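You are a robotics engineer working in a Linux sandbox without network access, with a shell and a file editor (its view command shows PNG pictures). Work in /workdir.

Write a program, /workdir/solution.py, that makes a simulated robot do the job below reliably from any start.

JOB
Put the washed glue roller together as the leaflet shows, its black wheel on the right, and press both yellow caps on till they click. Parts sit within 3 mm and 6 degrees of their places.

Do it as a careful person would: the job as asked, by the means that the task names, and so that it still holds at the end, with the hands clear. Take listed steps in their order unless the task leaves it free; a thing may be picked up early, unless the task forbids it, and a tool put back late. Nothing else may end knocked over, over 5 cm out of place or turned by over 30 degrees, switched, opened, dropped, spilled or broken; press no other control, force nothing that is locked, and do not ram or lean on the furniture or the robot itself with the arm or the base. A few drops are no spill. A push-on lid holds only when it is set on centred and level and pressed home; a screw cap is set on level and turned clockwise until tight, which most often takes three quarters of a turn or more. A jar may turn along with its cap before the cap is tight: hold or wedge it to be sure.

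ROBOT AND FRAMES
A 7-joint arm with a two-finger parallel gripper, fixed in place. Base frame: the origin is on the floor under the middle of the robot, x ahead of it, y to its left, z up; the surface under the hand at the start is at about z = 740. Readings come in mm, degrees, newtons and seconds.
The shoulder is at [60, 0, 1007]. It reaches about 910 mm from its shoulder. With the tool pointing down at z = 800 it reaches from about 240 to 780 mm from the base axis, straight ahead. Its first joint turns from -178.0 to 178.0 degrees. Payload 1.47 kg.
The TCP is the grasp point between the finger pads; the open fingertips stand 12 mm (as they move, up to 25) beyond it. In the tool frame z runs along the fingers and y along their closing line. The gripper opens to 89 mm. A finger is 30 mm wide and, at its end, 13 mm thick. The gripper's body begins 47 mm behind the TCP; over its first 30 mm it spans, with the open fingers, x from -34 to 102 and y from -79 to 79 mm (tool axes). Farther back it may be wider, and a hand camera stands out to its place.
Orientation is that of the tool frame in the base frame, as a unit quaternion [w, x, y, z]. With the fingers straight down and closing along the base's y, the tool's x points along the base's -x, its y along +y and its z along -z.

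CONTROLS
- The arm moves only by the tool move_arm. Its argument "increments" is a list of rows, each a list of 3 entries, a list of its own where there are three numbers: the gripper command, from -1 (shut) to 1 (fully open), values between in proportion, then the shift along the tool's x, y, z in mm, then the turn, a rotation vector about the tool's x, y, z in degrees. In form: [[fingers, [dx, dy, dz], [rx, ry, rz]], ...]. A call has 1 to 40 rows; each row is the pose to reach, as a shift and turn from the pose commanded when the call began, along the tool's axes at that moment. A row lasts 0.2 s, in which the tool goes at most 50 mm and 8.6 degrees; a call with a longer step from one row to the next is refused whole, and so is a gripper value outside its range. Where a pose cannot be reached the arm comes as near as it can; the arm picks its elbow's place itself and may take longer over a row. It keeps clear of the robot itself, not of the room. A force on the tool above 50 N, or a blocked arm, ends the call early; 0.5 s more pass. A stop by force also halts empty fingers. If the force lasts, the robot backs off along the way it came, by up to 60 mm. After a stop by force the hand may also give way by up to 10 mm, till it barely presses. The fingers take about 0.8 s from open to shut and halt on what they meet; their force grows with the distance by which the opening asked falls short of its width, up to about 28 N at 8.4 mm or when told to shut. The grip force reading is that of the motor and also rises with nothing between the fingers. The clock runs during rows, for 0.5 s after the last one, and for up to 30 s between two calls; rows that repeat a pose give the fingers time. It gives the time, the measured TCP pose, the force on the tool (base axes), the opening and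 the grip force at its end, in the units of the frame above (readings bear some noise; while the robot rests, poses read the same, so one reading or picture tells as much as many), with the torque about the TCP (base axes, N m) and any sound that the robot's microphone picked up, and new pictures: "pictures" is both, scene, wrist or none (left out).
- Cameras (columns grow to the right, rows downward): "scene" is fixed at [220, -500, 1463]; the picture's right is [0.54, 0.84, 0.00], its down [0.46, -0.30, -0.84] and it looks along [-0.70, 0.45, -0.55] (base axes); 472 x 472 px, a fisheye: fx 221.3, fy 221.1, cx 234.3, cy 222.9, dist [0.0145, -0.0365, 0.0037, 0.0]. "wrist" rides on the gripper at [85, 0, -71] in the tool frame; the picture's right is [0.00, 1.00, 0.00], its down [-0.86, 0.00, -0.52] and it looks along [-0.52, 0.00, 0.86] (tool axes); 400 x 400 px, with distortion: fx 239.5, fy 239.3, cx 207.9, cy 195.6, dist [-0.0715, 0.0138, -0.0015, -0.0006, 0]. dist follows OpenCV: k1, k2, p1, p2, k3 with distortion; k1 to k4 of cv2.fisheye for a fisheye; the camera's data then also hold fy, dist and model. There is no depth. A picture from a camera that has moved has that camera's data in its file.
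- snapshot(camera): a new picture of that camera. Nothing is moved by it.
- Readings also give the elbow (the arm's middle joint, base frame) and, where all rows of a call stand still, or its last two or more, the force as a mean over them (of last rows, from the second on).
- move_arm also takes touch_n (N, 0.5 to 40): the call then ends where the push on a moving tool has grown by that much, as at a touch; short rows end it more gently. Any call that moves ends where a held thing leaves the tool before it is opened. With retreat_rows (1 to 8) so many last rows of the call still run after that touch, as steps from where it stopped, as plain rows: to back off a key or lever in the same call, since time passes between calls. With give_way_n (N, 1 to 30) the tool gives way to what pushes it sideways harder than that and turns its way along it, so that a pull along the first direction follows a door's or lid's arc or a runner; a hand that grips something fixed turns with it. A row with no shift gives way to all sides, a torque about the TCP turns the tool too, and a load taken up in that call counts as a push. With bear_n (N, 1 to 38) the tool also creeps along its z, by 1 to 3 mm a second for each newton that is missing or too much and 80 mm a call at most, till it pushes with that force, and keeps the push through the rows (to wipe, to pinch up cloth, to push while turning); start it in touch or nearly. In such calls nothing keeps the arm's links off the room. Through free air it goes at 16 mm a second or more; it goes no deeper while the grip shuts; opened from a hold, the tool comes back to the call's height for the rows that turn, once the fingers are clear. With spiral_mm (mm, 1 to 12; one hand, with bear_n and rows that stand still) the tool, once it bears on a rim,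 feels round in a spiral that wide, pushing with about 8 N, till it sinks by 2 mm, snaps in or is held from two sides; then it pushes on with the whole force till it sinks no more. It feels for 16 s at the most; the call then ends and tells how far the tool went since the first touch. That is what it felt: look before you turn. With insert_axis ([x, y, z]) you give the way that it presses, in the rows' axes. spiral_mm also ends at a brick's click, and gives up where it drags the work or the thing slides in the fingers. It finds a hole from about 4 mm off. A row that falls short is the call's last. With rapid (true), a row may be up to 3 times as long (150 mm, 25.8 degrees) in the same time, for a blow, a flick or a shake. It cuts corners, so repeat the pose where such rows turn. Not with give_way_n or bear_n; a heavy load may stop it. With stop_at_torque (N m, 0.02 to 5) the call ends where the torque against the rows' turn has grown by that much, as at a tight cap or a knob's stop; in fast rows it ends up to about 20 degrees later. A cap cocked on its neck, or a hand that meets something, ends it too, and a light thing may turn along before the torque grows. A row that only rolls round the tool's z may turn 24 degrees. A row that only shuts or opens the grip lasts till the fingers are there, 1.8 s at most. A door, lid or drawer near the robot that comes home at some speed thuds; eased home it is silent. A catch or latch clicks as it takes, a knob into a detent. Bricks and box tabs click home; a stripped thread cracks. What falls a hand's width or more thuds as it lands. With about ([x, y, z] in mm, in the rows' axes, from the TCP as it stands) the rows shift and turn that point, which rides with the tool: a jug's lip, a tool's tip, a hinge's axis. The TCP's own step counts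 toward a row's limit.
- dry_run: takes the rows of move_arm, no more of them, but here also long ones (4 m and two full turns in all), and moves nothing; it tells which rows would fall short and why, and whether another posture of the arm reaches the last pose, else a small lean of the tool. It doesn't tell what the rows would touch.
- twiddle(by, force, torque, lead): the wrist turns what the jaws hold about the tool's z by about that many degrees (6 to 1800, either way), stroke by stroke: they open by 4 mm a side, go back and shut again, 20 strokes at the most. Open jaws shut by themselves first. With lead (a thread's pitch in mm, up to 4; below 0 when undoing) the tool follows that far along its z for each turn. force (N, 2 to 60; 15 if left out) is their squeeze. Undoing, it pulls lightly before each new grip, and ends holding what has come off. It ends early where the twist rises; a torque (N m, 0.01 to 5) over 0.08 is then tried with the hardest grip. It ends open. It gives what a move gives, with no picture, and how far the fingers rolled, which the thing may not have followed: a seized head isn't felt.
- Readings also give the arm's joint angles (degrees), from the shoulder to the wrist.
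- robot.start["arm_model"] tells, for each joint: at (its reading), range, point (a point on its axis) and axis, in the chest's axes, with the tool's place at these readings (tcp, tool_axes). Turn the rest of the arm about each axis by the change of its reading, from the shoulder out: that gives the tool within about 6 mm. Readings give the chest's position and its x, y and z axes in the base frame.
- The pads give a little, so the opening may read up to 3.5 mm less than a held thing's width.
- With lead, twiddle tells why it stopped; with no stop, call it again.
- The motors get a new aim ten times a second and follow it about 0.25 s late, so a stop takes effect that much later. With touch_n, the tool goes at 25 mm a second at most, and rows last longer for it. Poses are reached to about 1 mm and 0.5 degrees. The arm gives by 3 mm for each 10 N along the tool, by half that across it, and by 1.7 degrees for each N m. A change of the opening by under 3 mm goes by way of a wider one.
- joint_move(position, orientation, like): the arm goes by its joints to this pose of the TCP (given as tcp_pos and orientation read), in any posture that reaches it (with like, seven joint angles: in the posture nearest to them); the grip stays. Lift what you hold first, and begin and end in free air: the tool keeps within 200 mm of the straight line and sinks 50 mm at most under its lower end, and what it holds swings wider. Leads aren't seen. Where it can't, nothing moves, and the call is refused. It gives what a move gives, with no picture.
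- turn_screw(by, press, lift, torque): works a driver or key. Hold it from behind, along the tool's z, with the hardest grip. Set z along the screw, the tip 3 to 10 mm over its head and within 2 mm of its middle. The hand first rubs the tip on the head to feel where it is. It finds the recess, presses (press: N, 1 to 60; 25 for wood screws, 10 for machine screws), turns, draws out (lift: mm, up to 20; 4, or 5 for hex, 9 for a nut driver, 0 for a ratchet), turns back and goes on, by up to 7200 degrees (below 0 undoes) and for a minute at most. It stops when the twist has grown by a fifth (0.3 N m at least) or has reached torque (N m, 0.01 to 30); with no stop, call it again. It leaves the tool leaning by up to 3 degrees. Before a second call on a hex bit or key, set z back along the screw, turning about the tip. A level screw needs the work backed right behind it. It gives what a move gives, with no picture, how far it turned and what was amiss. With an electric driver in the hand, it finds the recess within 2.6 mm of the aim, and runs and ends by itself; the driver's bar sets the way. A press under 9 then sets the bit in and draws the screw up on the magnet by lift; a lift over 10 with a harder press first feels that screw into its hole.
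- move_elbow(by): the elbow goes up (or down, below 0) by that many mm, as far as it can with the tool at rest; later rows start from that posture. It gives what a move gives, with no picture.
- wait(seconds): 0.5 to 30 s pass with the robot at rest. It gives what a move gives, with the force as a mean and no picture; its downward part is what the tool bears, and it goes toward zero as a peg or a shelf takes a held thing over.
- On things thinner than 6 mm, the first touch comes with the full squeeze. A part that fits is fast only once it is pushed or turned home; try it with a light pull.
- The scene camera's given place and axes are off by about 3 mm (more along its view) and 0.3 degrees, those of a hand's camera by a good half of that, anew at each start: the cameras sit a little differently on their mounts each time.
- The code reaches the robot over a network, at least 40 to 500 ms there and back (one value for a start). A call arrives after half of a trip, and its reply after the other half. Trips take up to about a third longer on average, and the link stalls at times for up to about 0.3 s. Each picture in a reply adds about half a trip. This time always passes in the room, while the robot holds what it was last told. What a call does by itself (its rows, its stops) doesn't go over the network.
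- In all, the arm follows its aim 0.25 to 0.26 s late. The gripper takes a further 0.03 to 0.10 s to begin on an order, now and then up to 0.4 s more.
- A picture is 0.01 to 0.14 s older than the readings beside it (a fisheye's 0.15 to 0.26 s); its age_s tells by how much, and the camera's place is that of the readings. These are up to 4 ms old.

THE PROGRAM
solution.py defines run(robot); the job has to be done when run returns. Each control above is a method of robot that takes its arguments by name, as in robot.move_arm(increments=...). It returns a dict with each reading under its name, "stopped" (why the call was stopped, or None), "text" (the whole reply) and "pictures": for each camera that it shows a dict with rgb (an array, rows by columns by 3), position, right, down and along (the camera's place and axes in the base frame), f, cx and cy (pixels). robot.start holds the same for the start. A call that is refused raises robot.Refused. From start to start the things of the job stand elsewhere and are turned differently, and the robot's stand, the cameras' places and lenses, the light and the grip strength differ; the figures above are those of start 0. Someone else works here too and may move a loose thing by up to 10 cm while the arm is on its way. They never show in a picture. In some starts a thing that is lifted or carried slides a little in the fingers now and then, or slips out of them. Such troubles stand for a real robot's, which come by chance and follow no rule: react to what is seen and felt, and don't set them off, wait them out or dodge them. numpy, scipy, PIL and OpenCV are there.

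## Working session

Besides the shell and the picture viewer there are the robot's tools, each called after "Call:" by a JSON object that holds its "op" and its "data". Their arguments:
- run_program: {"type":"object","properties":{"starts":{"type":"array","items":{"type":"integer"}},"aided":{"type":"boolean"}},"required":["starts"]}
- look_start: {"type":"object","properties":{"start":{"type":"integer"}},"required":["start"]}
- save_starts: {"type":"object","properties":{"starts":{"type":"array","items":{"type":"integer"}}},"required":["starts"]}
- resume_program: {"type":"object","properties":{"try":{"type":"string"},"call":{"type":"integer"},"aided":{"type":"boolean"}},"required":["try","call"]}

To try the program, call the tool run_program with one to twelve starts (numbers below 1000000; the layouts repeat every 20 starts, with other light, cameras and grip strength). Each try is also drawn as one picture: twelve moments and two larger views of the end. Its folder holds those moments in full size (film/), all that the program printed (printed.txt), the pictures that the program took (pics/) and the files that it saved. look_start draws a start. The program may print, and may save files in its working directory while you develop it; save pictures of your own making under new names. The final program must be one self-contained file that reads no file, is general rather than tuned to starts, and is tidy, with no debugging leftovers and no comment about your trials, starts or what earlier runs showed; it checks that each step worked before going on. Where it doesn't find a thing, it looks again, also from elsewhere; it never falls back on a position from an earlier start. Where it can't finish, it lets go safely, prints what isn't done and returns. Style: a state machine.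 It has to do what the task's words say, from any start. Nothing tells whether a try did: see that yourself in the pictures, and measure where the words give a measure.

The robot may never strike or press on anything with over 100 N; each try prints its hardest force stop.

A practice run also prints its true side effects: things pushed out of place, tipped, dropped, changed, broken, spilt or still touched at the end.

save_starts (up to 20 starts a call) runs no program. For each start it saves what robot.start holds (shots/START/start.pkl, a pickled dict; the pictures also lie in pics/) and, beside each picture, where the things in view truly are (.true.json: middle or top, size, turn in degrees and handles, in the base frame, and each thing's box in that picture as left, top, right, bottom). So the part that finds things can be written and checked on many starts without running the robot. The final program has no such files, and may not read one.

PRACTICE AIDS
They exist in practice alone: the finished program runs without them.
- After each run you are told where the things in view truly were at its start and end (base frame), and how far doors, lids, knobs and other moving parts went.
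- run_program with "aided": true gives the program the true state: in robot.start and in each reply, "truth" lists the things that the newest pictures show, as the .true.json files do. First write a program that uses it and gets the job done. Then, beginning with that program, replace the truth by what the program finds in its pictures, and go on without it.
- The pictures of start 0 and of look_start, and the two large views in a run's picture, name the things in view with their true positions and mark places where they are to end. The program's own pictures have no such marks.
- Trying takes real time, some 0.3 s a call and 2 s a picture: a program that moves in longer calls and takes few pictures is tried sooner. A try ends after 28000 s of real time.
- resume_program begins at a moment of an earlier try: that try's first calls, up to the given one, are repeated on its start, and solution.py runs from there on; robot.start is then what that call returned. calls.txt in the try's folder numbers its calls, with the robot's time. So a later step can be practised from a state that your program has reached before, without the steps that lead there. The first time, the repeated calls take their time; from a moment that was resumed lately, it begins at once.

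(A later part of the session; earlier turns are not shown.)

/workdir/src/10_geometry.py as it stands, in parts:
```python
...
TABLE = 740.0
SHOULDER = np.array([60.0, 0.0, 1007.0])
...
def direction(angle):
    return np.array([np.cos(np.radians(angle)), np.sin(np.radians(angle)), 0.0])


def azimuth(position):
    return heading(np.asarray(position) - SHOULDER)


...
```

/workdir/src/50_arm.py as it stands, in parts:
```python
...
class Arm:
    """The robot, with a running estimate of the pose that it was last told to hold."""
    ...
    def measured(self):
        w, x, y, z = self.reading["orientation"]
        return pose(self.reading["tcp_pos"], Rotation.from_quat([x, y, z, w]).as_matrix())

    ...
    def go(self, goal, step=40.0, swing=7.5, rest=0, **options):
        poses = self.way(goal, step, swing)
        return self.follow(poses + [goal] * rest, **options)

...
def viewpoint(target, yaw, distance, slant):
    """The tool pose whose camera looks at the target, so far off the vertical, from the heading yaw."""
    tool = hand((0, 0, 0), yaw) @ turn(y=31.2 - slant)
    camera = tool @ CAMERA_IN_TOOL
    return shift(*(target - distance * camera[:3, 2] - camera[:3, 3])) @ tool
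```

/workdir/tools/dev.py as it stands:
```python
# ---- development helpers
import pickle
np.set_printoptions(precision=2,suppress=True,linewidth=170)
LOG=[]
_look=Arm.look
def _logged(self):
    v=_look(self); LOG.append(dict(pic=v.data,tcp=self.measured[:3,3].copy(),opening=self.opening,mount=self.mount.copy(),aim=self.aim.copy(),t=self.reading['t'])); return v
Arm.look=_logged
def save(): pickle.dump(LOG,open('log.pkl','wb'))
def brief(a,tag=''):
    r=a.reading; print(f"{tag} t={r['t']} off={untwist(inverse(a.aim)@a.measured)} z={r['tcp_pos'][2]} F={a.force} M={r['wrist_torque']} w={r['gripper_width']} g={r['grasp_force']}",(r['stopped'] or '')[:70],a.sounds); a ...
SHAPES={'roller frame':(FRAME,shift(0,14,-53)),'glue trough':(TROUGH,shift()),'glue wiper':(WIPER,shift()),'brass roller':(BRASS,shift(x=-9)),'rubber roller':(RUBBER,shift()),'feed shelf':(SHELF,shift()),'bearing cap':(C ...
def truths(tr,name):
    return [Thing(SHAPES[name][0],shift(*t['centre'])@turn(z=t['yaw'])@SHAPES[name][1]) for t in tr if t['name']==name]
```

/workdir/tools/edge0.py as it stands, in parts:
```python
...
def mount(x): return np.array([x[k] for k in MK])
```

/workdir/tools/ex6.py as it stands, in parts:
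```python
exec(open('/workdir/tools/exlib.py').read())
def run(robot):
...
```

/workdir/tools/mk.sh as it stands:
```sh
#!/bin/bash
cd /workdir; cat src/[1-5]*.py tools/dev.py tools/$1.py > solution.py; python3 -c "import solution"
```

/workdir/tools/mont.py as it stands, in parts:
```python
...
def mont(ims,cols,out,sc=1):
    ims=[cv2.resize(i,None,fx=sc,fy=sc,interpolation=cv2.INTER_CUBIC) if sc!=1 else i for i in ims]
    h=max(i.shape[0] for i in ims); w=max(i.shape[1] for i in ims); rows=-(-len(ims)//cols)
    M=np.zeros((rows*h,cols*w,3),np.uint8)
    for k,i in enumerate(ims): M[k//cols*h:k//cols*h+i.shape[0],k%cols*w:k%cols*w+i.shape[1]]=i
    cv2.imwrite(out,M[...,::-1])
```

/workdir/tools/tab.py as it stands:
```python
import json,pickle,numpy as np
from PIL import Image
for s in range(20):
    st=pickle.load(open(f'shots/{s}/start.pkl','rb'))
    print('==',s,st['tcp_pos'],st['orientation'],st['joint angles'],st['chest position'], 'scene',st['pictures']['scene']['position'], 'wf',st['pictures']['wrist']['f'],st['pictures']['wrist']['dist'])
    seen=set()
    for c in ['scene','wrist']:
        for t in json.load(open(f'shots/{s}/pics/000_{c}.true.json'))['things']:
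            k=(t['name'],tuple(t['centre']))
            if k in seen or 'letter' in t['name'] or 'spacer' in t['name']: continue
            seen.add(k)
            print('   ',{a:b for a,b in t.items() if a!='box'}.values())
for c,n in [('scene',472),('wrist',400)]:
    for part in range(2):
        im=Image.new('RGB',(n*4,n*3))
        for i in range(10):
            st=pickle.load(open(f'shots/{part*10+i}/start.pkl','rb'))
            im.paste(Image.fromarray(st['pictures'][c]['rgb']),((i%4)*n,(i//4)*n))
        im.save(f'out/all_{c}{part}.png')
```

```bash
cd /workdir && python3 tools/tab.py | cut -c1-210 | sed 's/dict_values//' ; cat tools/mont.py; ls runs/*
```

```text
== 0 [443.4, 248.4, 1077.8] [0.0, 0.0, 1.0, 0.0] [33.1, -4.3, -0.1, 103.5, 0.0, 80.8, -147.0] [-0.2, -0.4, 1006.6] scene [ 220. -500. 1463.] wf 239.5 [-0.0715  0.0138 -0.0015 -0.0006  0.    ]
    (['roller frame', [237.0, 458.0, 793.0], [180.0, 137.0, 106.0], -79.0, 0, [740.0, 846.0]])
    (['glue trough', [17.0, 522.0, 754.0], [128.0, 56.0, 28.0], -16.0, 0, [740.0, 768.0]])
    (['glue wiper', [451.0, 324.0, 774.0], [143.0, 3.0, 52.0], -45.0, 0, [748.0, 800.0]])
    (['brass roller', [348.0, 208.0, 778.0], [182.0, 42.0, 42.0], -45.0, 9, [754.0, 802.0]])
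    (['rubber roller', [399.0, 271.0, 774.0], [164.0, 24.0, 24.0], -45.0, 9, [760.0, 788.0]])
    (['feed shelf', [104.0, 681.0, 745.0], [112.0, 48.0, 10.0], 80.0, 0, [740.0, 750.0]])
    (['bearing cap', [209.0, 727.0, 750.0], [20.0, 28.0, 20.0], -132.0, 0, [740.0, 760.0]])
    (['roller leaflet', [485.0, 595.0, 873.0], [420.0, 193.0, 265.0], -45.0, 0, [740.0, 1005.0]])
== 1 [417.4, -140.7, 1072.0] [0.0, -0.001, 1.0, 0.0] [-36.0, -18.7, 12.1, 118.3, 3.9, 80.1, 154.9] [0.5, 0.6, 1006.8] scene [  50. -500. 1463.] wf 239.5 [-0.0715  0.0138 -0.0015 -0.0006  0.    ]
    (['roller frame', [416.0, 95.0, 793.0], [180.0, 137.0, 106.0], -80.0, 0, [740.0, 846.0]])
    (['glue trough', [335.0, 295.0, 754.0], [128.0, 56.0, 28.0], -117.0, 0, [740.0, 768.0]])
    (['glue wiper', [458.0, -143.0, 765.0], [143.0, 3.0, 52.0], -79.0, 51, [747.0, 783.0]])
    (['brass roller', [344.0, -149.0, 778.0], [182.0, 42.0, 42.0], -90.0, 9, [754.0, 802.0]])
    (['rubber roller', [424.0, -140.0, 774.0], [164.0, 24.0, 24.0], -90.0, 9, [760.0, 788.0]])
    (['feed shelf', [433.0, 305.0, 745.0], [112.0, 48.0, 10.0], -90.0, 0, [740.0, 750.0]])
    (['bearing cap', [492.0, 397.0, 750.0], [20.0, 28.0, 20.0], 66.0, 0, [740.0, 760.0]])
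    (['bearing cap', [517.0, 327.0, 750.0], [20.0, 28.0, 20.0], 44.0, 0, [740.0, 760.0]])
== 2 [391.5, -21.9, 1092.6] [0.0, 0.0, 1.0, 0.0] [80.7, -58.7, -46.1, 119.0, -39.7, 105.5, -140.1] [0.4, -0.7, 1006.6] scene [ 220. -650. 1303.] wf 239.5 [-0.0715  0.0138 -0.0015 -0.0006  0.    ]
    (['roller frame', [355.0, 400.0, 793.0], [180.0, 137.0, 106.0], 29.0, 0, [740.0, 846.0]])
    (['glue trough', [175.0, 481.0, 754.0], [128.0, 56.0, 28.0], -72.0, 0, [740.0, 768.0]])
    (['glue wiper', [622.0, 286.0, 774.0], [143.0, 3.0, 52.0], -53.0, 0, [748.0, 800.0]])
    (['brass roller', [525.0, 173.0, 778.0], [182.0, 42.0, 42.0], -45.0, 9, [754.0, 802.0]])
    (['rubber roller', [575.0, 236.0, 774.0], [164.0, 24.0, 24.0], -45.0, 9, [760.0, 788.0]])
    (['feed shelf', [339.0, 627.0, 745.0], [112.0, 48.0, 10.0], -38.0, 0, [740.0, 750.0]])
== 3 [417.6, 218.5, 1020.3] [0.0, 0.001, 1.0, 0.0] [51.0, -12.0, -18.0, 120.3, -3.9, 71.1, -145.3] [0.3, -0.3, 1005.8] scene [  50.  650. 1303.] wf 239.5 [-0.0715  0.0138 -0.0015 -0.0006  0.    ]
    (['roller frame', [357.0, 379.0, 793.0], [180.0, 137.0, 106.0], 147.0, 0, [740.0, 846.0]])
    (['glue trough', [234.0, 505.0, 754.0], [128.0, 56.0, 28.0], -137.0, 0, [740.0, 768.0]])
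    (['glue wiper', [593.0, 324.0, 774.0], [143.0, 3.0, 52.0], -45.0, 0, [748.0, 800.0]])
    (['brass roller', [490.0, 208.0, 778.0], [182.0, 42.0, 42.0], -45.0, 9, [754.0, 802.0]])
    (['rubber roller', [540.0, 271.0, 774.0], [164.0, 24.0, 24.0], -45.0, 9, [760.0, 788.0]])
    (['feed shelf', [484.0, 478.0, 745.0], [112.0, 48.0, 10.0], -39.0, 0, [740.0, 750.0]])
    (['bearing cap', [201.0, 598.0, 750.0], [20.0, 28.0, 20.0], 2.0, 0, [740.0, 760.0]])
    (['bearing cap', [353.0, 550.0, 750.0], [20.0, 28.0, 20.0], 27.0, 0, [740.0, 760.0]])
== 4 [386.3, -64.1, 1052.5] [0.0, 0.0, 1.0, 0.0] [-33.1, -30.2, 16.9, 129.9, 8.6, 79.4, 160.0] [0.1, 0.4, 1006.1] scene [ 400.  500. 1463.] wf 239.5 [-0.0715  0.0138 -0.0015 -0.0006  0.    ]
    (['roller frame', [428.0, 67.0, 793.0], [180.0, 137.0, 106.0], -83.0, 0, [740.0, 846.0]])
    (['glue trough', [368.0, 325.0, 754.0], [128.0, 56.0, 28.0], 163.0, 0, [740.0, 768.0]])
    (['glue wiper', [498.0, -190.0, 774.0], [143.0, 3.0, 52.0], -90.0, 0, [748.0, 800.0]])
    (['brass roller', [344.0, -199.0, 778.0], [182.0, 42.0, 42.0], -90.0, 9, [754.0, 802.0]])
    (['rubber roller', [424.0, -190.0, 774.0], [164.0, 24.0, 24.0], -90.0, 9, [760.0, 788.0]])
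    (['feed shelf', [512.0, 362.0, 745.0], [112.0, 48.0, 10.0], -117.0, 0, [740.0, 750.0]])
    (['bearing cap', [473.0, 265.0, 750.0], [20.0, 28.0, 20.0], 29.0, 0, [740.0, 760.0]])
    (['bearing cap', [539.0, 215.0, 750.0], [20.0, 28.0, 20.0], 28.0, 0, [740.0, 760.0]])
    (['roller leaflet', [705.0, 17.0, 873.0], [420.0, 193.0, 265.0], -96.0, 0, [740.0, 1005.0]])
== 5 [464.1, -134.3, 1046.4] [0.0, 0.0, 1.0, 0.0] [-51.5, -12.2, 29.9, 114.9, 6.2, 75.9, 156.2] [0.8, -0.6, 1006.2] scene [ 220.  500. 1463.] wf 239.5 [-0.0715  0.0138 -0.0015 -0.0006  0.    ]
    (['roller frame', [389.0, -26.0, 793.0], [180.0, 137.0, 106.0], -97.0, 0, [740.0, 846.0]])
    (['glue trough', [336.0, 273.0, 754.0], [128.0, 56.0, 28.0], 69.0, 0, [740.0, 768.0]])
    (['glue wiper', [498.0, -240.0, 774.0], [143.0, 3.0, 52.0], -90.0, 0, [748.0, 800.0]])
    (['brass roller', [344.0, -249.0, 778.0], [182.0, 42.0, 42.0], -90.0, 9, [754.0, 802.0]])
    (['rubber roller', [424.0, -240.0, 774.0], [164.0, 24.0, 24.0], -90.0, 9, [760.0, 788.0]])
    (['feed shelf', [507.0, 288.0, 745.0], [112.0, 48.0, 10.0], -85.0, 0, [740.0, 750.0]])
    (['bearing cap', [439.0, 217.0, 750.0], [20.0, 28.0, 20.0], -69.0, 0, [740.0, 760.0]])
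    (['bearing cap', [467.0, 143.0, 750.0], [20.0, 28.0, 20.0], -132.0, 0, [740.0, 760.0]])
    (['roller leaflet', [686.0, 55.0, 873.0], [420.0, 193.0, 265.0], -93.0, 0, [740.0, 1005.0]])
== 6 [438.0, -148.6, 1036.5] [0.0, 0.0, 1.0, 0.0] [-45.8, -15.2, 21.5, 120.0, 5.8, 74.3, 153.4] [0.8, -0.2, 1007.4] scene [ 220.  500. 1303.] wf 239.5 [-0.0715  0.0138 -0.0015 -0.0006  0.    ]
    (['roller frame', [522.0, 122.0, 793.0], [180.0, 137.0, 106.0], -2.0, 0, [740.0, 846.0]])
    (['glue trough', [471.0, 378.0, 754.0], [128.0, 56.0, 28.0], -77.0, 0, [740.0, 768.0]])
    (['glue wiper', [606.0, -87.0, 774.0], [143.0, 3.0, 52.0], -92.0, 0, [748.0, 800.0]])
    (['brass roller', [494.0, -99.0, 778.0], [182.0, 42.0, 42.0], -90.0, 9, [754.0, 802.0]])
    (['rubber roller', [574.0, -90.0, 774.0], [164.0, 24.0, 24.0], -90.0, 9, [760.0, 788.0]])
    (['feed shelf', [604.0, 416.0, 745.0], [112.0, 48.0, 10.0], -102.0, 0, [740.0, 750.0]])
    (['bearing cap', [755.0, 434.0, 750.0], [20.0, 28.0, 20.0], -49.0, 0, [740.0, 760.0]])
    (['bearing cap', [571.0, 254.0, 750.0], [20.0, 28.0, 20.0], 128.0, 0, [740.0, 760.0]])
== 7 [25.9, 489.8, 1000.9] [0.0, 0.0, 1.0, 0.0] [93.6, 2.8, 0.4, 108.1, 0.0, 69.1, -86.0] [0.1, 0.1, 1006.9] scene [ 220.  500. 1303.] wf 239.5 [-0.0715  0.0138 -0.0015 -0.0006  0.    ]
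    (['roller frame', [307.0, 409.0, 793.0], [180.0, 137.0, 106.0], -31.0, 0, [740.0, 846.0]])
    (['glue trough', [85.0, 459.0, 754.0], [128.0, 56.0, 28.0], -67.0, 0, [740.0, 768.0]])
    (['glue wiper', [522.0, 253.0, 774.0], [143.0, 3.0, 52.0], -45.0, 0, [748.0, 800.0]])
    (['brass roller', [419.0, 138.0, 778.0], [182.0, 42.0, 42.0], -45.0, 9, [754.0, 802.0]])
    (['rubber roller', [469.0, 201.0, 774.0], [164.0, 24.0, 24.0], -45.0, 9, [760.0, 788.0]])
    (['feed shelf', [145.0, 536.0, 745.0], [112.0, 48.0, 10.0], -46.0, 0, [740.0, 750.0]])
    (['bearing cap', [198.0, 643.0, 750.0], [20.0, 28.0, 20.0], 154.0, 0, [740.0, 760.0]])
    (['bearing cap', [231.0, 704.0, 750.0], [20.0, 28.0, 20.0], -152.0, 0, [740.0, 760.0]])
== 8 [293.9, 313.2, 1006.1] [0.0, 0.001, 1.0, 0.0] [53.0, -16.4, 0.2, 127.6, 0.1, 68.8, -126.8] [1.1, 0.2, 1006.8] scene [ 400.  650. 1303.] wf 239.5 [-0.0715  0.0138 -0.0015 -0.0006  0.    ]
    (['roller frame', [278.0, 406.0, 793.0], [180.0, 137.0, 106.0], -37.0, 0, [740.0, 846.0]])
    (['glue trough', [33.0, 598.0, 754.0], [128.0, 56.0, 28.0], 174.0, 0, [740.0, 768.0]])
    (['glue wiper', [516.0, 314.0, 774.0], [143.0, 3.0, 52.0], -58.0, 0, [748.0, 800.0]])
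    (['brass roller', [419.0, 208.0, 778.0], [182.0, 42.0, 42.0], -45.0, 9, [754.0, 802.0]])
    (['rubber roller', [469.0, 271.0, 774.0], [164.0, 24.0, 24.0], -45.0, 9, [760.0, 788.0]])
    (['feed shelf', [176.0, 533.0, 745.0], [112.0, 48.0, 10.0], 34.0, 0, [740.0, 750.0]])
    (['bearing cap', [127.0, 711.0, 750.0], [20.0, 28.0, 20.0], -9.0, 0, [740.0, 760.0]])
    (['bearing cap', [324.0, 629.0, 750.0], [20.0, 28.0, 20.0], 56.0, 0, [740.0, 760.0]])
    (['roller leaflet', [590.0, 526.0, 873.0], [420.0, 193.0, 265.0], -28.0, 0, [740.0, 1005.0]])
== 9 [415.0, 329.3, 1023.0] [0.0, 0.0, 1.0, 0.0] [42.6, 1.1, 0.3, 106.5, 0.0, 72.4, -137.1] [0.7, -0.2, 1007.4] scene [ 400.  650. 1303.] wf 239.5 [-0.0715  0.0138 -0.0015 -0.0006  0.    ]
    (['roller frame', [332.0, 447.0, 793.0], [180.0, 137.0, 106.0], -17.0, 0, [740.0, 846.0]])
    (['glue trough', [16.0, 578.0, 754.0], [128.0, 56.0, 28.0], 150.0, 0, [740.0, 768.0]])
    (['glue wiper', [522.0, 324.0, 774.0], [143.0, 3.0, 52.0], -45.0, 0, [748.0, 800.0]])
    (['brass roller', [419.0, 208.0, 778.0], [182.0, 42.0, 42.0], -45.0, 9, [754.0, 802.0]])
    (['rubber roller', [469.0, 271.0, 774.0], [164.0, 24.0, 24.0], -45.0, 9, [760.0, 788.0]])
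    (['feed shelf', [80.0, 649.0, 745.0], [112.0, 48.0, 10.0], 139.0, 0, [740.0, 750.0]])
    (['bearing cap', [246.0, 671.0, 750.0], [20.0, 28.0, 20.0], -102.0, 0, [740.0, 760.0]])
    (['bearing cap', [188.0, 513.0, 750.0], [20.0, 28.0, 20.0], 89.0, 0, [740.0, 760.0]])
    (['roller leaflet', [571.0, 602.0, 873.0], [420.0, 193.0, 265.0], -49.0, 0, [740.0, 1005.0]])
== 10 [104.1, 374.2, 1015.0] [0.0, 0.0, 1.0, 0.0] [82.7, -19.6, 0.5, 128.8, 0.2, 70.8, -96.8] [1.0, 0.7, 1007.6] scene [ 400.  650. 1303.] wf 239.5 [-0.0715  0.0138 -0.0015 -0.0006  0.    ]
    (['roller frame', [285.0, 324.0, 793.0], [180.0, 137.0, 106.0], 158.0, 0, [740.0, 846.0]])
    (['glue trough', [92.0, 450.0, 754.0], [128.0, 56.0, 28.0], 113.0, 0, [740.0, 768.0]])
    (['glue wiper', [557.0, 218.0, 774.0], [143.0, 3.0, 52.0], -45.0, 0, [748.0, 800.0]])
    (['brass roller', [454.0, 102.0, 778.0], [182.0, 42.0, 42.0], -45.0, 9, [754.0, 802.0]])
    (['rubber roller', [505.0, 165.0, 774.0], [164.0, 24.0, 24.0], -45.0, 9, [760.0, 788.0]])
    (['feed shelf', [174.0, 556.0, 745.0], [112.0, 48.0, 10.0], -161.0, 0, [740.0, 750.0]])
    (['bearing cap', [317.0, 711.0, 750.0], [20.0, 28.0, 20.0], -81.0, 0, [740.0, 760.0]])
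    (['bearing cap', [314.0, 504.0, 750.0], [20.0, 28.0, 20.0], 27.0, 0, [740.0, 760.0]])
== 11 [30.5, 511.8, 1071.2] [0.0, 0.0, 1.0, 0.0] [92.9, 6.8, 0.3, 91.6, 0.0, 81.5, -86.7] [-0.4, -0.2, 1007.8] scene [ 220.  500. 1463.] wf 239.5 [-0.0715  0.0138 -0.0015 -0.0006  0.    ]
    (['roller frame', [359.0, 425.0, 793.0], [180.0, 137.0, 106.0], 41.0, 0, [740.0, 846.0]])
    (['glue trough', [177.0, 544.0, 754.0], [128.0, 56.0, 28.0], -61.0, 0, [740.0, 768.0]])
    (['glue wiper', [578.0, 308.0, 774.0], [143.0, 3.0, 52.0], -48.0, 0, [748.0, 800.0]])
    (['brass roller', [490.0, 208.0, 778.0], [182.0, 42.0, 42.0], -45.0, 9, [754.0, 802.0]])
    (['rubber roller', [540.0, 271.0, 774.0], [164.0, 24.0, 24.0], -45.0, 9, [760.0, 788.0]])
    (['feed shelf', [238.0, 670.0, 745.0], [112.0, 48.0, 10.0], -115.0, 0, [740.0, 750.0]])
    (['bearing cap', [384.0, 738.0, 750.0], [20.0, 28.0, 20.0], -120.0, 0, [740.0, 760.0]])
    (['bearing cap', [315.0, 557.0, 750.0], [20.0, 28.0, 20.0], -127.0, 0, [740.0, 760.0]])
== 12 [478.3, 52.9, 1039.4] [0.0, 0.001, 1.0, 0.0] [89.6, -36.1, -63.8, 115.1, -32.1, 83.9, -145.3] [-0.6, -0.1, 1006.7] scene [ 220. -500. 1463.] wf 239.5 [-0.0715  0.0138 -0.0015 -0.0006  0.    ]
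    (['roller frame', [437.0, 76.0, 793.0], [180.0, 137.0, 106.0], -34.0, 0, [740.0, 846.0]])
    (['glue trough', [332.0, 374.0, 754.0], [128.0, 56.0, 28.0], -48.0, 0, [740.0, 768.0]])
    (['glue wiper', [498.0, -140.0, 774.0], [143.0, 3.0, 52.0], -90.0, 0, [748.0, 800.0]])
    (['brass roller', [344.0, -149.0, 778.0], [182.0, 42.0, 42.0], -90.0, 9, [754.0, 802.0]])
    (['rubber roller', [424.0, -140.0, 774.0], [164.0, 24.0, 24.0], -90.0, 9, [760.0, 788.0]])
    (['feed shelf', [480.0, 369.0, 745.0], [112.0, 48.0, 10.0], 75.0, 0, [740.0, 750.0]])
    (['bearing cap', [688.0, 289.0, 750.0], [20.0, 28.0, 20.0], 104.0, 0, [740.0, 760.0]])
    (['bearing cap', [502.0, 241.0, 750.0], [20.0, 28.0, 20.0], 176.0, 0, [740.0, 760.0]])
    (['roller leaflet', [679.0, -39.0, 873.0], [420.0, 193.0, 265.0], -85.0, 0, [740.0, 1005.0]])
== 13 [424.1, 325.8, 1053.7] [0.0, 0.0, 1.0, 0.0] [39.6, 1.6, 2.1, 100.8, -0.1, 77.6, -138.3] [-1.0, -0.2, 1007.1] scene [  50.  650. 1463.] wf 239.5 [-0.0715  0.0138 -0.0015 -0.0006  0.    ]
    (['roller frame', [367.0, 424.0, 793.0], [180.0, 137.0, 106.0], -168.0, 0, [740.0, 846.0]])
    (['glue trough', [134.0, 529.0, 754.0], [128.0, 56.0, 28.0], 82.0, 0, [740.0, 768.0]])
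    (['glue wiper', [593.0, 324.0, 774.0], [143.0, 3.0, 52.0], -45.0, 0, [748.0, 800.0]])
    (['brass roller', [490.0, 208.0, 778.0], [182.0, 42.0, 42.0], -45.0, 9, [754.0, 802.0]])
    (['rubber roller', [540.0, 271.0, 774.0], [164.0, 24.0, 24.0], -45.0, 9, [760.0, 788.0]])
    (['feed shelf', [313.0, 684.0, 745.0], [112.0, 48.0, 10.0], 32.0, 0, [740.0, 750.0]])
    (['bearing cap', [168.0, 692.0, 750.0], [20.0, 28.0, 20.0], -99.0, 0, [740.0, 760.0]])
    (['bearing cap', [378.0, 639.0, 750.0], [20.0, 28.0, 20.0], -137.0, 0, [740.0, 760.0]])
    (['roller leaflet', [670.0, 541.0, 873.0], [420.0, 193.0, 265.0], -37.0, 0, [740.0, 1005.0]])
== 14 [106.0, 375.0, 1006.4] [0.0, 0.0, 1.0, 0.0] [82.5, -19.0, 0.5, 129.5, 0.2, 69.5, -97.1] [1.3, 0.5, 1007.6] scene [ 400.  500. 1463.] wf 239.5 [-0.0715  0.0138 -0.0015 -0.0006  0.    ]
    (['roller frame', [343.0, 376.0, 793.0], [180.0, 137.0, 106.0], 146.0, 0, [740.0, 846.0]])
    (['glue trough', [274.0, 581.0, 754.0], [128.0, 56.0, 28.0], -44.0, 0, [740.0, 768.0]])
    (['glue wiper', [593.0, 324.0, 774.0], [143.0, 3.0, 52.0], -45.0, 0, [748.0, 800.0]])
    (['brass roller', [490.0, 208.0, 778.0], [182.0, 42.0, 42.0], -45.0, 9, [754.0, 802.0]])
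    (['rubber roller', [540.0, 271.0, 774.0], [164.0, 24.0, 24.0], -45.0, 9, [760.0, 788.0]])
    (['feed shelf', [404.0, 581.0, 745.0], [112.0, 48.0, 10.0], -38.0, 0, [740.0, 750.0]])
    (['bearing cap', [267.0, 709.0, 750.0], [20.0, 28.0, 20.0], 104.0, 0, [740.0, 760.0]])
    (['bearing cap', [347.0, 662.0, 750.0], [20.0, 28.0, 20.0], -57.0, 0, [740.0, 760.0]])
== 15 [137.2, 349.6, 1064.6] [0.001, 0.0, 1.0, 0.0] [76.0, -23.6, 1.3, 124.0, 0.5, 79.6, -102.9] [-0.3, 0.1, 1007.6] scene [ 400. -500. 1463.] wf 239.5 [-0.0715  0.0138 -0.0015 -0.0006  0.    ]
    (['roller frame', [256.0, 442.0, 793.0], [180.0, 137.0, 106.0], -49.0, 0, [740.0, 846.0]])
    (['glue trough', [42.0, 580.0, 754.0], [128.0, 56.0, 28.0], 136.0, 0, [740.0, 768.0]])
    (['glue wiper', [522.0, 324.0, 774.0], [143.0, 3.0, 52.0], -45.0, 0, [748.0, 800.0]])
    (['brass roller', [419.0, 208.0, 778.0], [182.0, 42.0, 42.0], -45.0, 9, [754.0, 802.0]])
    (['rubber roller', [469.0, 271.0, 774.0], [164.0, 24.0, 24.0], -45.0, 9, [760.0, 788.0]])
    (['feed shelf', [137.0, 615.0, 745.0], [112.0, 48.0, 10.0], -30.0, 0, [740.0, 750.0]])
    (['bearing cap', [270.0, 602.0, 750.0], [20.0, 28.0, 20.0], -45.0, 0, [740.0, 760.0]])
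== 16 [378.6, 102.6, 1105.7] [0.0, 0.0, 1.0, -0.001] [70.2, -36.7, -35.4, 119.1, -20.3, 92.0, -140.3] [-0.1, -0.5, 1007.5] scene [  50.  650. 1303.] wf 239.5 [-0.0715  0.0138 -0.0015 -0.0006  0.    ]
    (['roller frame', [251.0, 364.0, 793.0], [180.0, 137.0, 106.0], 57.0, 0, [740.0, 846.0]])
    (['glue trough', [112.0, 511.0, 754.0], [128.0, 56.0, 28.0], 173.0, 0, [740.0, 768.0]])
    (['glue wiper', [486.0, 288.0, 774.0], [143.0, 3.0, 52.0], -45.0, 0, [748.0, 800.0]])
    (['brass roller', [384.0, 173.0, 778.0], [182.0, 42.0, 42.0], -45.0, 9, [754.0, 802.0]])
    (['rubber roller', [434.0, 236.0, 774.0], [164.0, 24.0, 24.0], -45.0, 9, [760.0, 788.0]])
    (['feed shelf', [12.0, 600.0, 745.0], [112.0, 48.0, 10.0], -166.0, 0, [740.0, 750.0]])
    (['bearing cap', [223.0, 553.0, 750.0], [20.0, 28.0, 20.0], -131.0, 0, [740.0, 760.0]])
    (['bearing cap', [278.0, 545.0, 750.0], [20.0, 28.0, 20.0], 116.0, 0, [740.0, 760.0]])
== 17 [243.1, 294.3, 1033.5] [0.0, 0.0, 1.0, 0.0] [57.9, -25.7, 0.1, 130.6, 0.1, 75.1, -122.0] [0.2, -0.3, 1007.0] scene [ 220.  500. 1303.] wf 239.5 [-0.0715  0.0138 -0.0015 -0.0006  0.    ]
    (['roller frame', [303.0, 412.0, 793.0], [180.0, 137.0, 106.0], -6.0, 0, [740.0, 846.0]])
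    (['glue trough', [148.0, 522.0, 754.0], [128.0, 56.0, 28.0], 39.0, 0, [740.0, 768.0]])
    (['glue wiper', [522.0, 324.0, 774.0], [143.0, 3.0, 52.0], -45.0, 0, [748.0, 800.0]])
    (['brass roller', [419.0, 208.0, 778.0], [182.0, 42.0, 42.0], -45.0, 9, [754.0, 802.0]])
    (['rubber roller', [469.0, 271.0, 774.0], [164.0, 24.0, 24.0], -45.0, 9, [760.0, 788.0]])
    (['feed shelf', [73.0, 626.0, 745.0], [112.0, 48.0, 10.0], -7.0, 0, [740.0, 750.0]])
    (['bearing cap', [224.0, 647.0, 750.0], [20.0, 28.0, 20.0], -92.0, 0, [740.0, 760.0]])
    (['bearing cap', [270.0, 619.0, 750.0], [20.0, 28.0, 20.0], 177.0, 0, [740.0, 760.0]])
== 18 [291.7, 426.4, 1090.9] [0.0, 0.0, 1.0, 0.0] [60.4, 1.5, 1.0, 94.8, 0.0, 83.8, -118.6] [-0.2, 0.2, 1007.5] scene [ 220. -500. 1463.] wf 239.5 [-0.0715  0.0138 -0.0015 -0.0006  0.    ]
    (['roller frame', [407.0, 120.0, 793.0], [180.0, 137.0, 106.0], -13.0, 0, [740.0, 846.0]])
    (['glue trough', [327.0, 352.0, 754.0], [128.0, 56.0, 28.0], -65.0, 0, [740.0, 768.0]])
    (['glue wiper', [498.0, -90.0, 774.0], [143.0, 3.0, 52.0], -90.0, 0, [748.0, 800.0]])
    (['brass roller', [344.0, -99.0, 778.0], [182.0, 42.0, 42.0], -90.0, 9, [754.0, 802.0]])
    (['rubber roller', [424.0, -90.0, 774.0], [164.0, 24.0, 24.0], -90.0, 9, [760.0, 788.0]])
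    (['feed shelf', [470.0, 304.0, 745.0], [112.0, 48.0, 10.0], 89.0, 0, [740.0, 750.0]])
    (['bearing cap', [459.0, 445.0, 750.0], [20.0, 28.0, 20.0], 116.0, 0, [740.0, 760.0]])
    (['bearing cap', [533.0, 337.0, 750.0], [20.0, 28.0, 20.0], 71.0, 0, [740.0, 760.0]])
== 19 [374.9, 112.0, 1086.5] [0.0, 0.0, 1.0, 0.0] [69.2, -36.2, -34.6, 122.5, -19.6, 88.7, -139.4] [-0.8, -0.2, 1008.5] scene [  50.  500. 1303.] wf 239.5 [-0.0715  0.0138 -0.0015 -0.0006  0.    ]
    (['roller frame', [258.0, 352.0, 793.0], [180.0, 137.0, 106.0], -112.0, 0, [740.0, 846.0]])
    (['glue trough', [-13.0, 523.0, 754.0], [128.0, 56.0, 28.0], 168.0, 0, [740.0, 768.0]])
    (['glue wiper', [473.0, 281.0, 774.0], [143.0, 3.0, 52.0], -48.0, 0, [748.0, 800.0]])
    (['brass roller', [384.0, 173.0, 778.0], [182.0, 42.0, 42.0], -45.0, 9, [754.0, 802.0]])
    (['rubber roller', [434.0, 236.0, 774.0], [164.0, 24.0, 24.0], -45.0, 9, [760.0, 788.0]])
    (['feed shelf', [66.0, 606.0, 745.0], [112.0, 48.0, 10.0], -52.0, 0, [740.0, 750.0]])
    (['bearing cap', [159.0, 609.0, 750.0], [20.0, 28.0, 20.0], -72.0, 0, [740.0, 760.0]])
    (['bearing cap', [203.0, 583.0, 750.0], [20.0, 28.0, 20.0], 90.0, 0, [740.0, 760.0]])
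import sys,pickle,numpy as np,cv2
def mont(ims,cols,out,sc=1):
    ims=[cv2.resize(i,None,fx=sc,fy=sc,interpolation=cv2.INTER_CUBIC) if sc!=1 else i for i in ims]
    h=max(i.shape[0] for i in ims); w=max(i.shape[1] for i in ims); rows=-(-len(ims)//cols)
    M=np.zeros((rows*h,cols*w,3),np.uint8)
    for k,i in enumerate(ims): M[k//cols*h:k//cols*h+i.shape[0],k%cols*w:k%cols*w+i.shape[1]]=i
    cv2.imwrite(out,M[...,::-1])
runs/002_start1:
pics

runs/003_start5:
calls.txt
film
film.png
log.pkl
pics
printed.txt
solution.py

runs/004_start5:
calls.txt
film
film.png
log.pkl
pics
printed.txt
solution.py

runs/005_start5:
calls.txt
film
film.png
log.pkl
pics
printed.txt
solution.py

runs/006_start5:
calls.txt
film
film.png
log.pkl
pics
printed.txt
solution.py

runs/007_start5:
calls.txt
film
film.png
log.pkl
pics
printed.txt
solution.py

runs/008_start5:
calls.txt
film
film.png
log.pkl
pics
printed.txt
solution.py
```

```bash
cd /workdir && cat > tools/ex7.py <<'EOF'
def run(robot):
    a=Arm(robot); T=[robot.start['truth']]
    up=a.aim.copy(); up[2,3]=max(up[2,3],1100); a.go(up)
    azs=[-45,-15,15,45,75,105]
    if azimuth(a.aim[:3,3])>30: azs=azs[::-1]
    for az in azs:
        target=SHOULDER*(1,1,0)+560*direction(az)+Z*TABLE
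        a.go(viewpoint(target,az,470,0),rest=1); brief(a,str(az)); print(a.reading['joint angles'])
        r=robot.snapshot(camera='wrist'); T.append(r.get('truth'))
        LOG.append(dict(pic=r['pictures']['wrist'],tcp=a.measured[:3,3].copy(),opening=a.opening,mount=a.mount.copy(),aim=a.aim.copy(),truth=r.get('truth')))
    LOG[0]['start']=robot.start
    print(r.keys())
    save()
EOF
tools/mk.sh ex7
```

```text
(no output)
```

Call:
{"op": "run_program", "data": {"starts": [100,102], "aided": true}}

```text
start 100: the program ran to its end; ended at 21 s after 13 calls; force stops 0; side effects: none; picture: runs/009_start100/film.png
truly, at the start (base frame, mm): roller frame middle [237.0, 458.0, 793.0], turned -79.0 degrees; glue trough middle [17.0, 522.0, 754.0], turned -16.0 degrees; glue wiper middle [451.0, 324.0, 774.0], turned -45.0 degrees; brass roller middle [348.0, 208.0, 778.0], turned -45.0 degrees; rubber roller middle [399.0, 271.0, 774.0], turned -45.0 degrees; feed shelf middle [104.0, 681.0, 745.0], turned 80.0 degrees; bearing cap middle [209.0, 727.0, 750.0], turned -132.0 degrees; bearing cap middle [219.0, 644.0, 750.0], turned 38.0 degrees
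truly, at the end (base frame, mm): roller frame middle [237.0, 458.0, 793.0], turned -79.0 degrees; glue trough middle [17.0, 522.0, 754.0], turned -16.0 degrees; brass roller middle [348.0, 208.0, 778.0], turned -45.0 degrees; rubber roller middle [399.0, 271.0, 774.0], turned -45.0 degrees; feed shelf middle [104.0, 681.0, 745.0], turned 80.0 degrees; bearing cap middle [209.0, 727.0, 750.0], turned -132.0 degrees; bearing cap middle [219.0, 644.0, 750.0], turned 38.0 degrees
105 t=5.0 off=[ 1.12 -1.59  2.03  0.22 -0.38  0.13] z=1104.1 F=[ 0.7  0.4 -1.3] M=[0.02, 0.0, -0.01] w=88.9 g=0.0  
[63.5, -17.1, 37.1, 120.0, 17.3, 43.7, -12.1]
75 t=8.0 off=[-0.4  -0.54  3.44  0.06  0.15  0.04] z=1102.1 F=[ 0.1 -0.8  0.8] M=[-0.03, 0.01, 0.01] w=88.9 g=0.0  
[47.2, -15.0, 25.2, 120.9, 10.9, 41.8, -7.8]
45 t=11.0 off=[-3.62 -0.78 -0.49 -0.03  0.06  0.06] z=1103.8 F=[0.  0.2 0.6] M=[-0.01, 0.01, -0.04] w=88.9 g=0.0  
[31.3, -15.0, 12.5, 121.9, 5.5, 41.6, -3.8]
15 t=14.2 off=[-2.91  2.99 -0.88  0.1   0.05 -0.  ] z=1104.5 F=[0.9 0.  0.5] M=[-0.04, 0.0, -0.02] w=88.9 g=0.0  
[15.3, -14.3, -0.5, 121.7, 0.2, 41.4, -0.5]
-15 t=17.3 off=[ 2.09  0.36  1.79 -0.05 -0.05 -0.22] z=1104.8 F=[-0.3  0.8  0. ] M=[-0.04, -0.01, 0.02] w=88.9 g=0.1  
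[-0.6, -13.8, -13.2, 120.7, -5.2, 41.6, 3.4]
-45 t=20.3 off=[-3.01  3.25 -0.01 -0.04  0.07  0.18] z=1103.7 F=[ 0.2  0.  -0.4] M=[-0.03, 0.01, 0.01] w=88.9 g=0.1  
[-14.0, -16.6, -28.2, 121.5, -12.9, 42.3, 9.0]
dict_keys(['stopped', 'text', 'taken', 'truth', 'pictures'])

start 102: the program ran to its end; ended at 18 s after 13 calls; force stops 0; side effects: none; picture: runs/009_start102/film.png
truly, at the start (base frame, mm): roller frame middle [355.0, 400.0, 793.0], turned 29.0 degrees; glue trough middle [175.0, 481.0, 754.0], turned -72.0 degrees; glue wiper middle [622.0, 286.0, 774.0], turned -53.0 degrees; brass roller middle [525.0, 173.0, 778.0], turned -45.0 degrees; rubber roller middle [575.0, 236.0, 774.0], turned -45.0 degrees; feed shelf middle [339.0, 627.0, 745.0], turned -38.0 degrees; bearing cap middle [267.0, 564.0, 750.0], turned 97.0 degrees; bearing cap middle [230.0, 686.0, 750.0], turned -158.0 degrees; roller leaflet middle [632.0, 586.0, 873.0], turned -54.0 degrees
truly, at the end (base frame, mm): roller frame middle [355.0, 400.0, 793.0], turned 29.0 degrees; glue trough middle [175.0, 481.0, 754.0], turned -72.0 degrees; glue wiper middle [622.0, 286.0, 774.0], turned -53.0 degrees; brass roller middle [525.0, 173.0, 778.0], turned -45.0 degrees; rubber roller middle [575.0, 236.0, 774.0], turned -45.0 degrees; feed shelf middle [339.0, 627.0, 745.0], turned -38.0 degrees; bearing cap middle [267.0, 564.0, 750.0], turned 97.0 degrees; bearing cap middle [230.0, 686.0, 750.0], turned -158.0 degrees
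105 t=5.0 off=[-0.98 -0.68 -2.17  0.24 -0.23 -0.03] z=1106.6 F=[-0.6 -0.4 -0.7] M=[0.0, -0.03, 0.02] w=88.7 g=0.2  
[69.8, -16.7, 31.5, 120.6, 14.8, 43.3, -10.5]
75 t=7.5 off=[ 0.07  0.25 -1.53 -0.15  0.01  0.15] z=1106.6 F=[-0.7 -0.5  0.1] M=[-0.02, 0.02, -0.01] w=88.7 g=0.1  
[52.9, -15.0, 20.0, 120.9, 8.4, 42.2, -5.9]
45 t=10.0 off=[ 0.1   1.84 -0.23  0.11 -0.12  0.26] z=1105.5 F=[ 0.3 -0.6  0.3] M=[-0.01, -0.01, 0.05] w=88.7 g=0.1  
[39.3, -13.7, 4.9, 120.8, 2.4, 41.8, -1.7]
15 t=12.5 off=[-0.9   2.69  1.15  0.1   0.05 -0.  ] z=1103.8 F=[0.  0.1 0. ] M=[-0.02, -0.04, -0.04] w=88.7 g=0.0  
[22.9, -14.1, -7.3, 121.2, -2.9, 41.5, 1.9]
-15 t=15.0 off=[ 0.82  1.64 -0.84  0.04 -0.2  -0.21] z=1106.4 F=[ 0.4 -0.8  1. ] M=[0.02, -0.01, -0.01] w=88.7 g=0.1  
[9.1, -14.7, -22.1, 120.4, -8.9, 42.4, 5.9]
-45 t=17.3 off=[ 1.8  -0.28  0.8   0.24 -0.02 -0.01] z=1105.5 F=[ 0.5  0.3 -0.5] M=[0.01, 0.01, 0.0] w=88.7 g=0.1  
[-7.7, -16.5, -33.6, 120.1, -14.7, 43.0, 10.2]
dict_keys(['stopped', 'text', 'taken', 'truth', 'pictures'])
```

```bash
cd /workdir && cat > tools/show.py <<'EOF'
import sys;sys.path.insert(0,'/workdir/tools')
from mont import *
import glob
r=sys.argv[1]
d=glob.glob(f'/workdir/runs/{int(r):03d}_*')[0] if r.isdigit() else glob.glob(f'/workdir/runs/*{r}')[-1]
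fs=sorted(glob.glob(d+'/pics/*wrist.png'))[1:]
ids=eval(sys.argv[2]) if len(sys.argv)>2 and sys.argv[2] else range(len(fs))
ims=[]
for i in ids:
    im=cv2.imread(fs[i])[...,::-1][:355].copy(); cv2.putText(im,str(i%len(fs)),(3,14),0,.5,(255,255,0)); ims.append(im)
cols=int(sys.argv[3]) if len(sys.argv)>3 else 4
print(d,len(fs),'pictures'); mont(ims,cols,'/workdir/out/a.png',float(sys.argv[4]) if len(sys.argv)>4 else 1)
EOF
python3 tools/show.py 009_start100 "" 3 1.3; python3 - <<'EOF'
import pickle
L=pickle.load(open('/workdir/runs/009_start100/log.pkl','rb'))
for t in L[2]['truth']: print(t)
print(L[0]['start'].keys())
EOF
```

```text
/workdir/runs/009_start100 6 pictures
{'name': 'roller frame', 'centre': [237.0, 458.0, 793.0], 'size': [180.0, 137.0, 106.0], 'yaw': -79.0, 'tilt': 0, 'foot_top_z': [740.0, 846.0]}
{'name': 'glue trough', 'centre': [17.0, 522.0, 754.0], 'size': [128.0, 56.0, 28.0], 'yaw': -16.0, 'tilt': 0, 'foot_top_z': [740.0, 768.0]}
{'name': 'glue wiper', 'centre': [451.0, 324.0, 774.0], 'size': [143.0, 3.0, 52.0], 'yaw': -45.0, 'tilt': 0, 'foot_top_z': [748.0, 800.0]}
{'name': 'brass roller', 'centre': [348.0, 208.0, 778.0], 'size': [182.0, 42.0, 42.0], 'yaw': -45.0, 'tilt': 9, 'foot_top_z': [754.0, 802.0]}
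{'name': 'rubber roller', 'centre': [399.0, 271.0, 774.0], 'size': [164.0, 24.0, 24.0], 'yaw': -45.0, 'tilt': 9, 'foot_top_z': [760.0, 788.0]}
{'name': 'feed shelf', 'centre': [104.0, 681.0, 745.0], 'size': [112.0, 48.0, 10.0], 'yaw': 80.0, 'tilt': 0, 'foot_top_z': [740.0, 750.0]}
{'name': 'bearing cap', 'centre': [209.0, 727.0, 750.0], 'size': [20.0, 28.0, 20.0], 'yaw': -132.0, 'tilt': 0, 'foot_top_z': [740.0, 760.0]}
{'name': 'bearing cap', 'centre': [219.0, 644.0, 750.0], 'size': [20.0, 28.0, 20.0], 'yaw': 38.0, 'tilt': 0, 'foot_top_z': [740.0, 760.0]}
{'name': 'roller leaflet', 'centre': [485.0, 595.0, 873.0], 'size': [420.0, 193.0, 265.0], 'yaw': -45.0, 'tilt': 0, 'foot_top_z': [740.0, 1005.0]}
dict_keys(['stopped', 'text', 't', 'tcp_pos', 'orientation', 'wrist_force', 'wrist_torque', 'gripper_width', 'grasp_force', 'joint angles', 'elbow', 'chest position', 'chest axes', 'truth', 'pictures', 'arm_model'])
```

View /workdir/out/a.png

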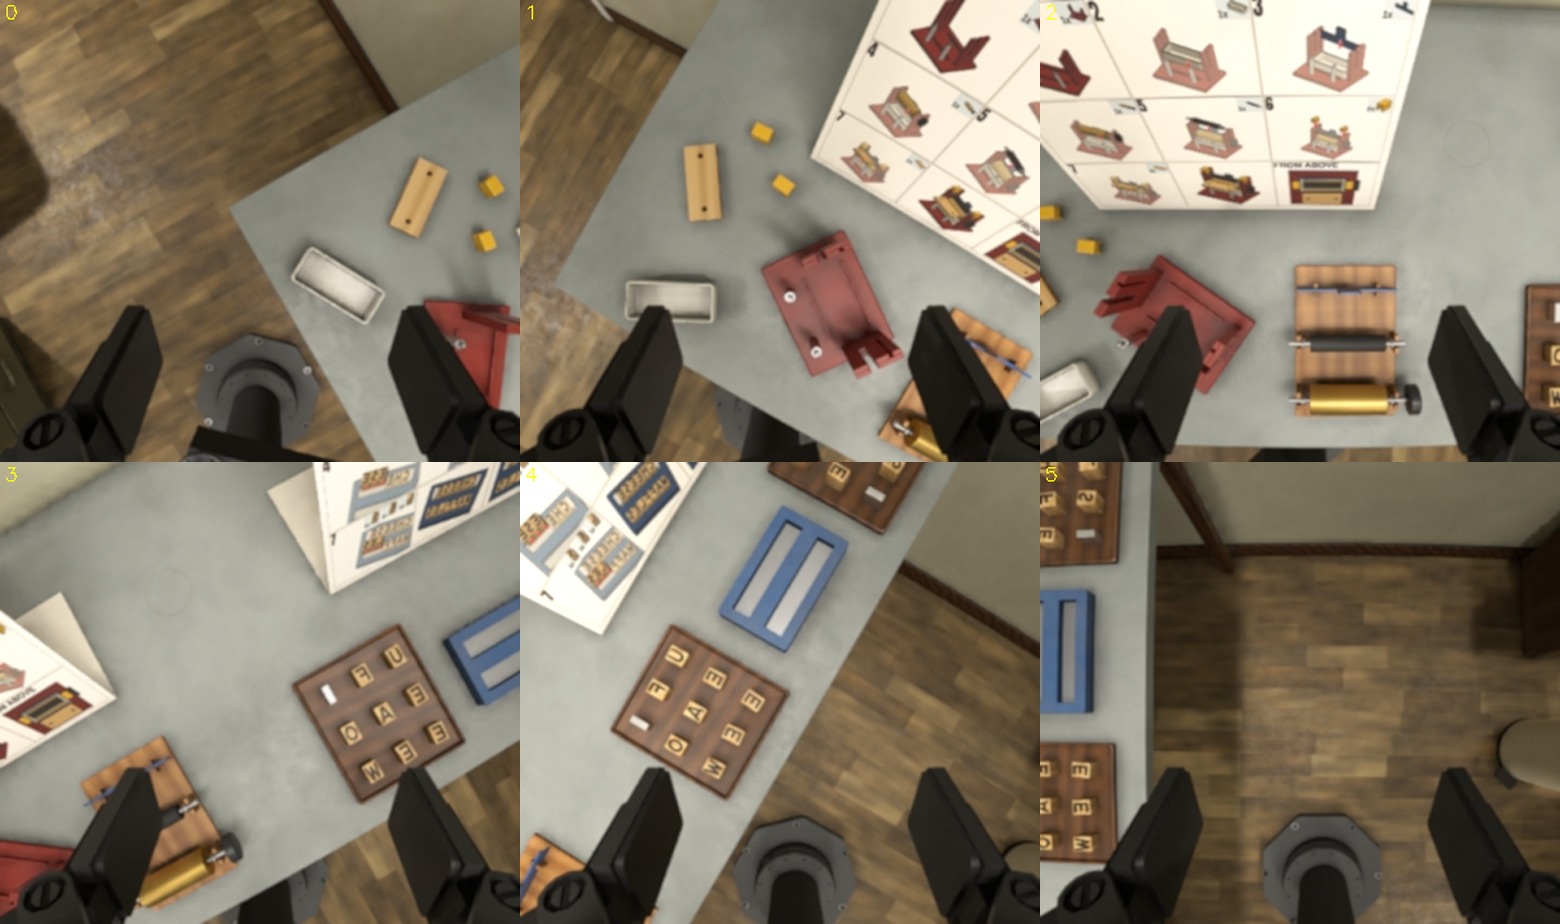

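```bash
cd /workdir && sed -i 's/azs=\[-45,-15,15,45,75,105\]/azs=[-45,-20,5,30,55,80,105]/; s/560\*direction/520*direction/; s/viewpoint(target,az,470,0)/viewpoint(target,az,490,0)/; s/; brief(a,str(az)); print(a.reading\[.joint angles.\])//; /print(r.keys/d' tools/ex7.py && cat tools/ex7.py && tools/mk.sh ex7
```

```text
def run(robot):
    a=Arm(robot); T=[robot.start['truth']]
    up=a.aim.copy(); up[2,3]=max(up[2,3],1100); a.go(up)
    azs=[-45,-20,5,30,55,80,105]
    if azimuth(a.aim[:3,3])>30: azs=azs[::-1]
    for az in azs:
        target=SHOULDER*(1,1,0)+520*direction(az)+Z*TABLE
        a.go(viewpoint(target,az,490,0),rest=1)
        r=robot.snapshot(camera='wrist'); T.append(r.get('truth'))
        LOG.append(dict(pic=r['pictures']['wrist'],tcp=a.measured[:3,3].copy(),opening=a.opening,mount=a.mount.copy(),aim=a.aim.copy(),truth=r.get('truth')))
    LOG[0]['start']=robot.start
    save()
```

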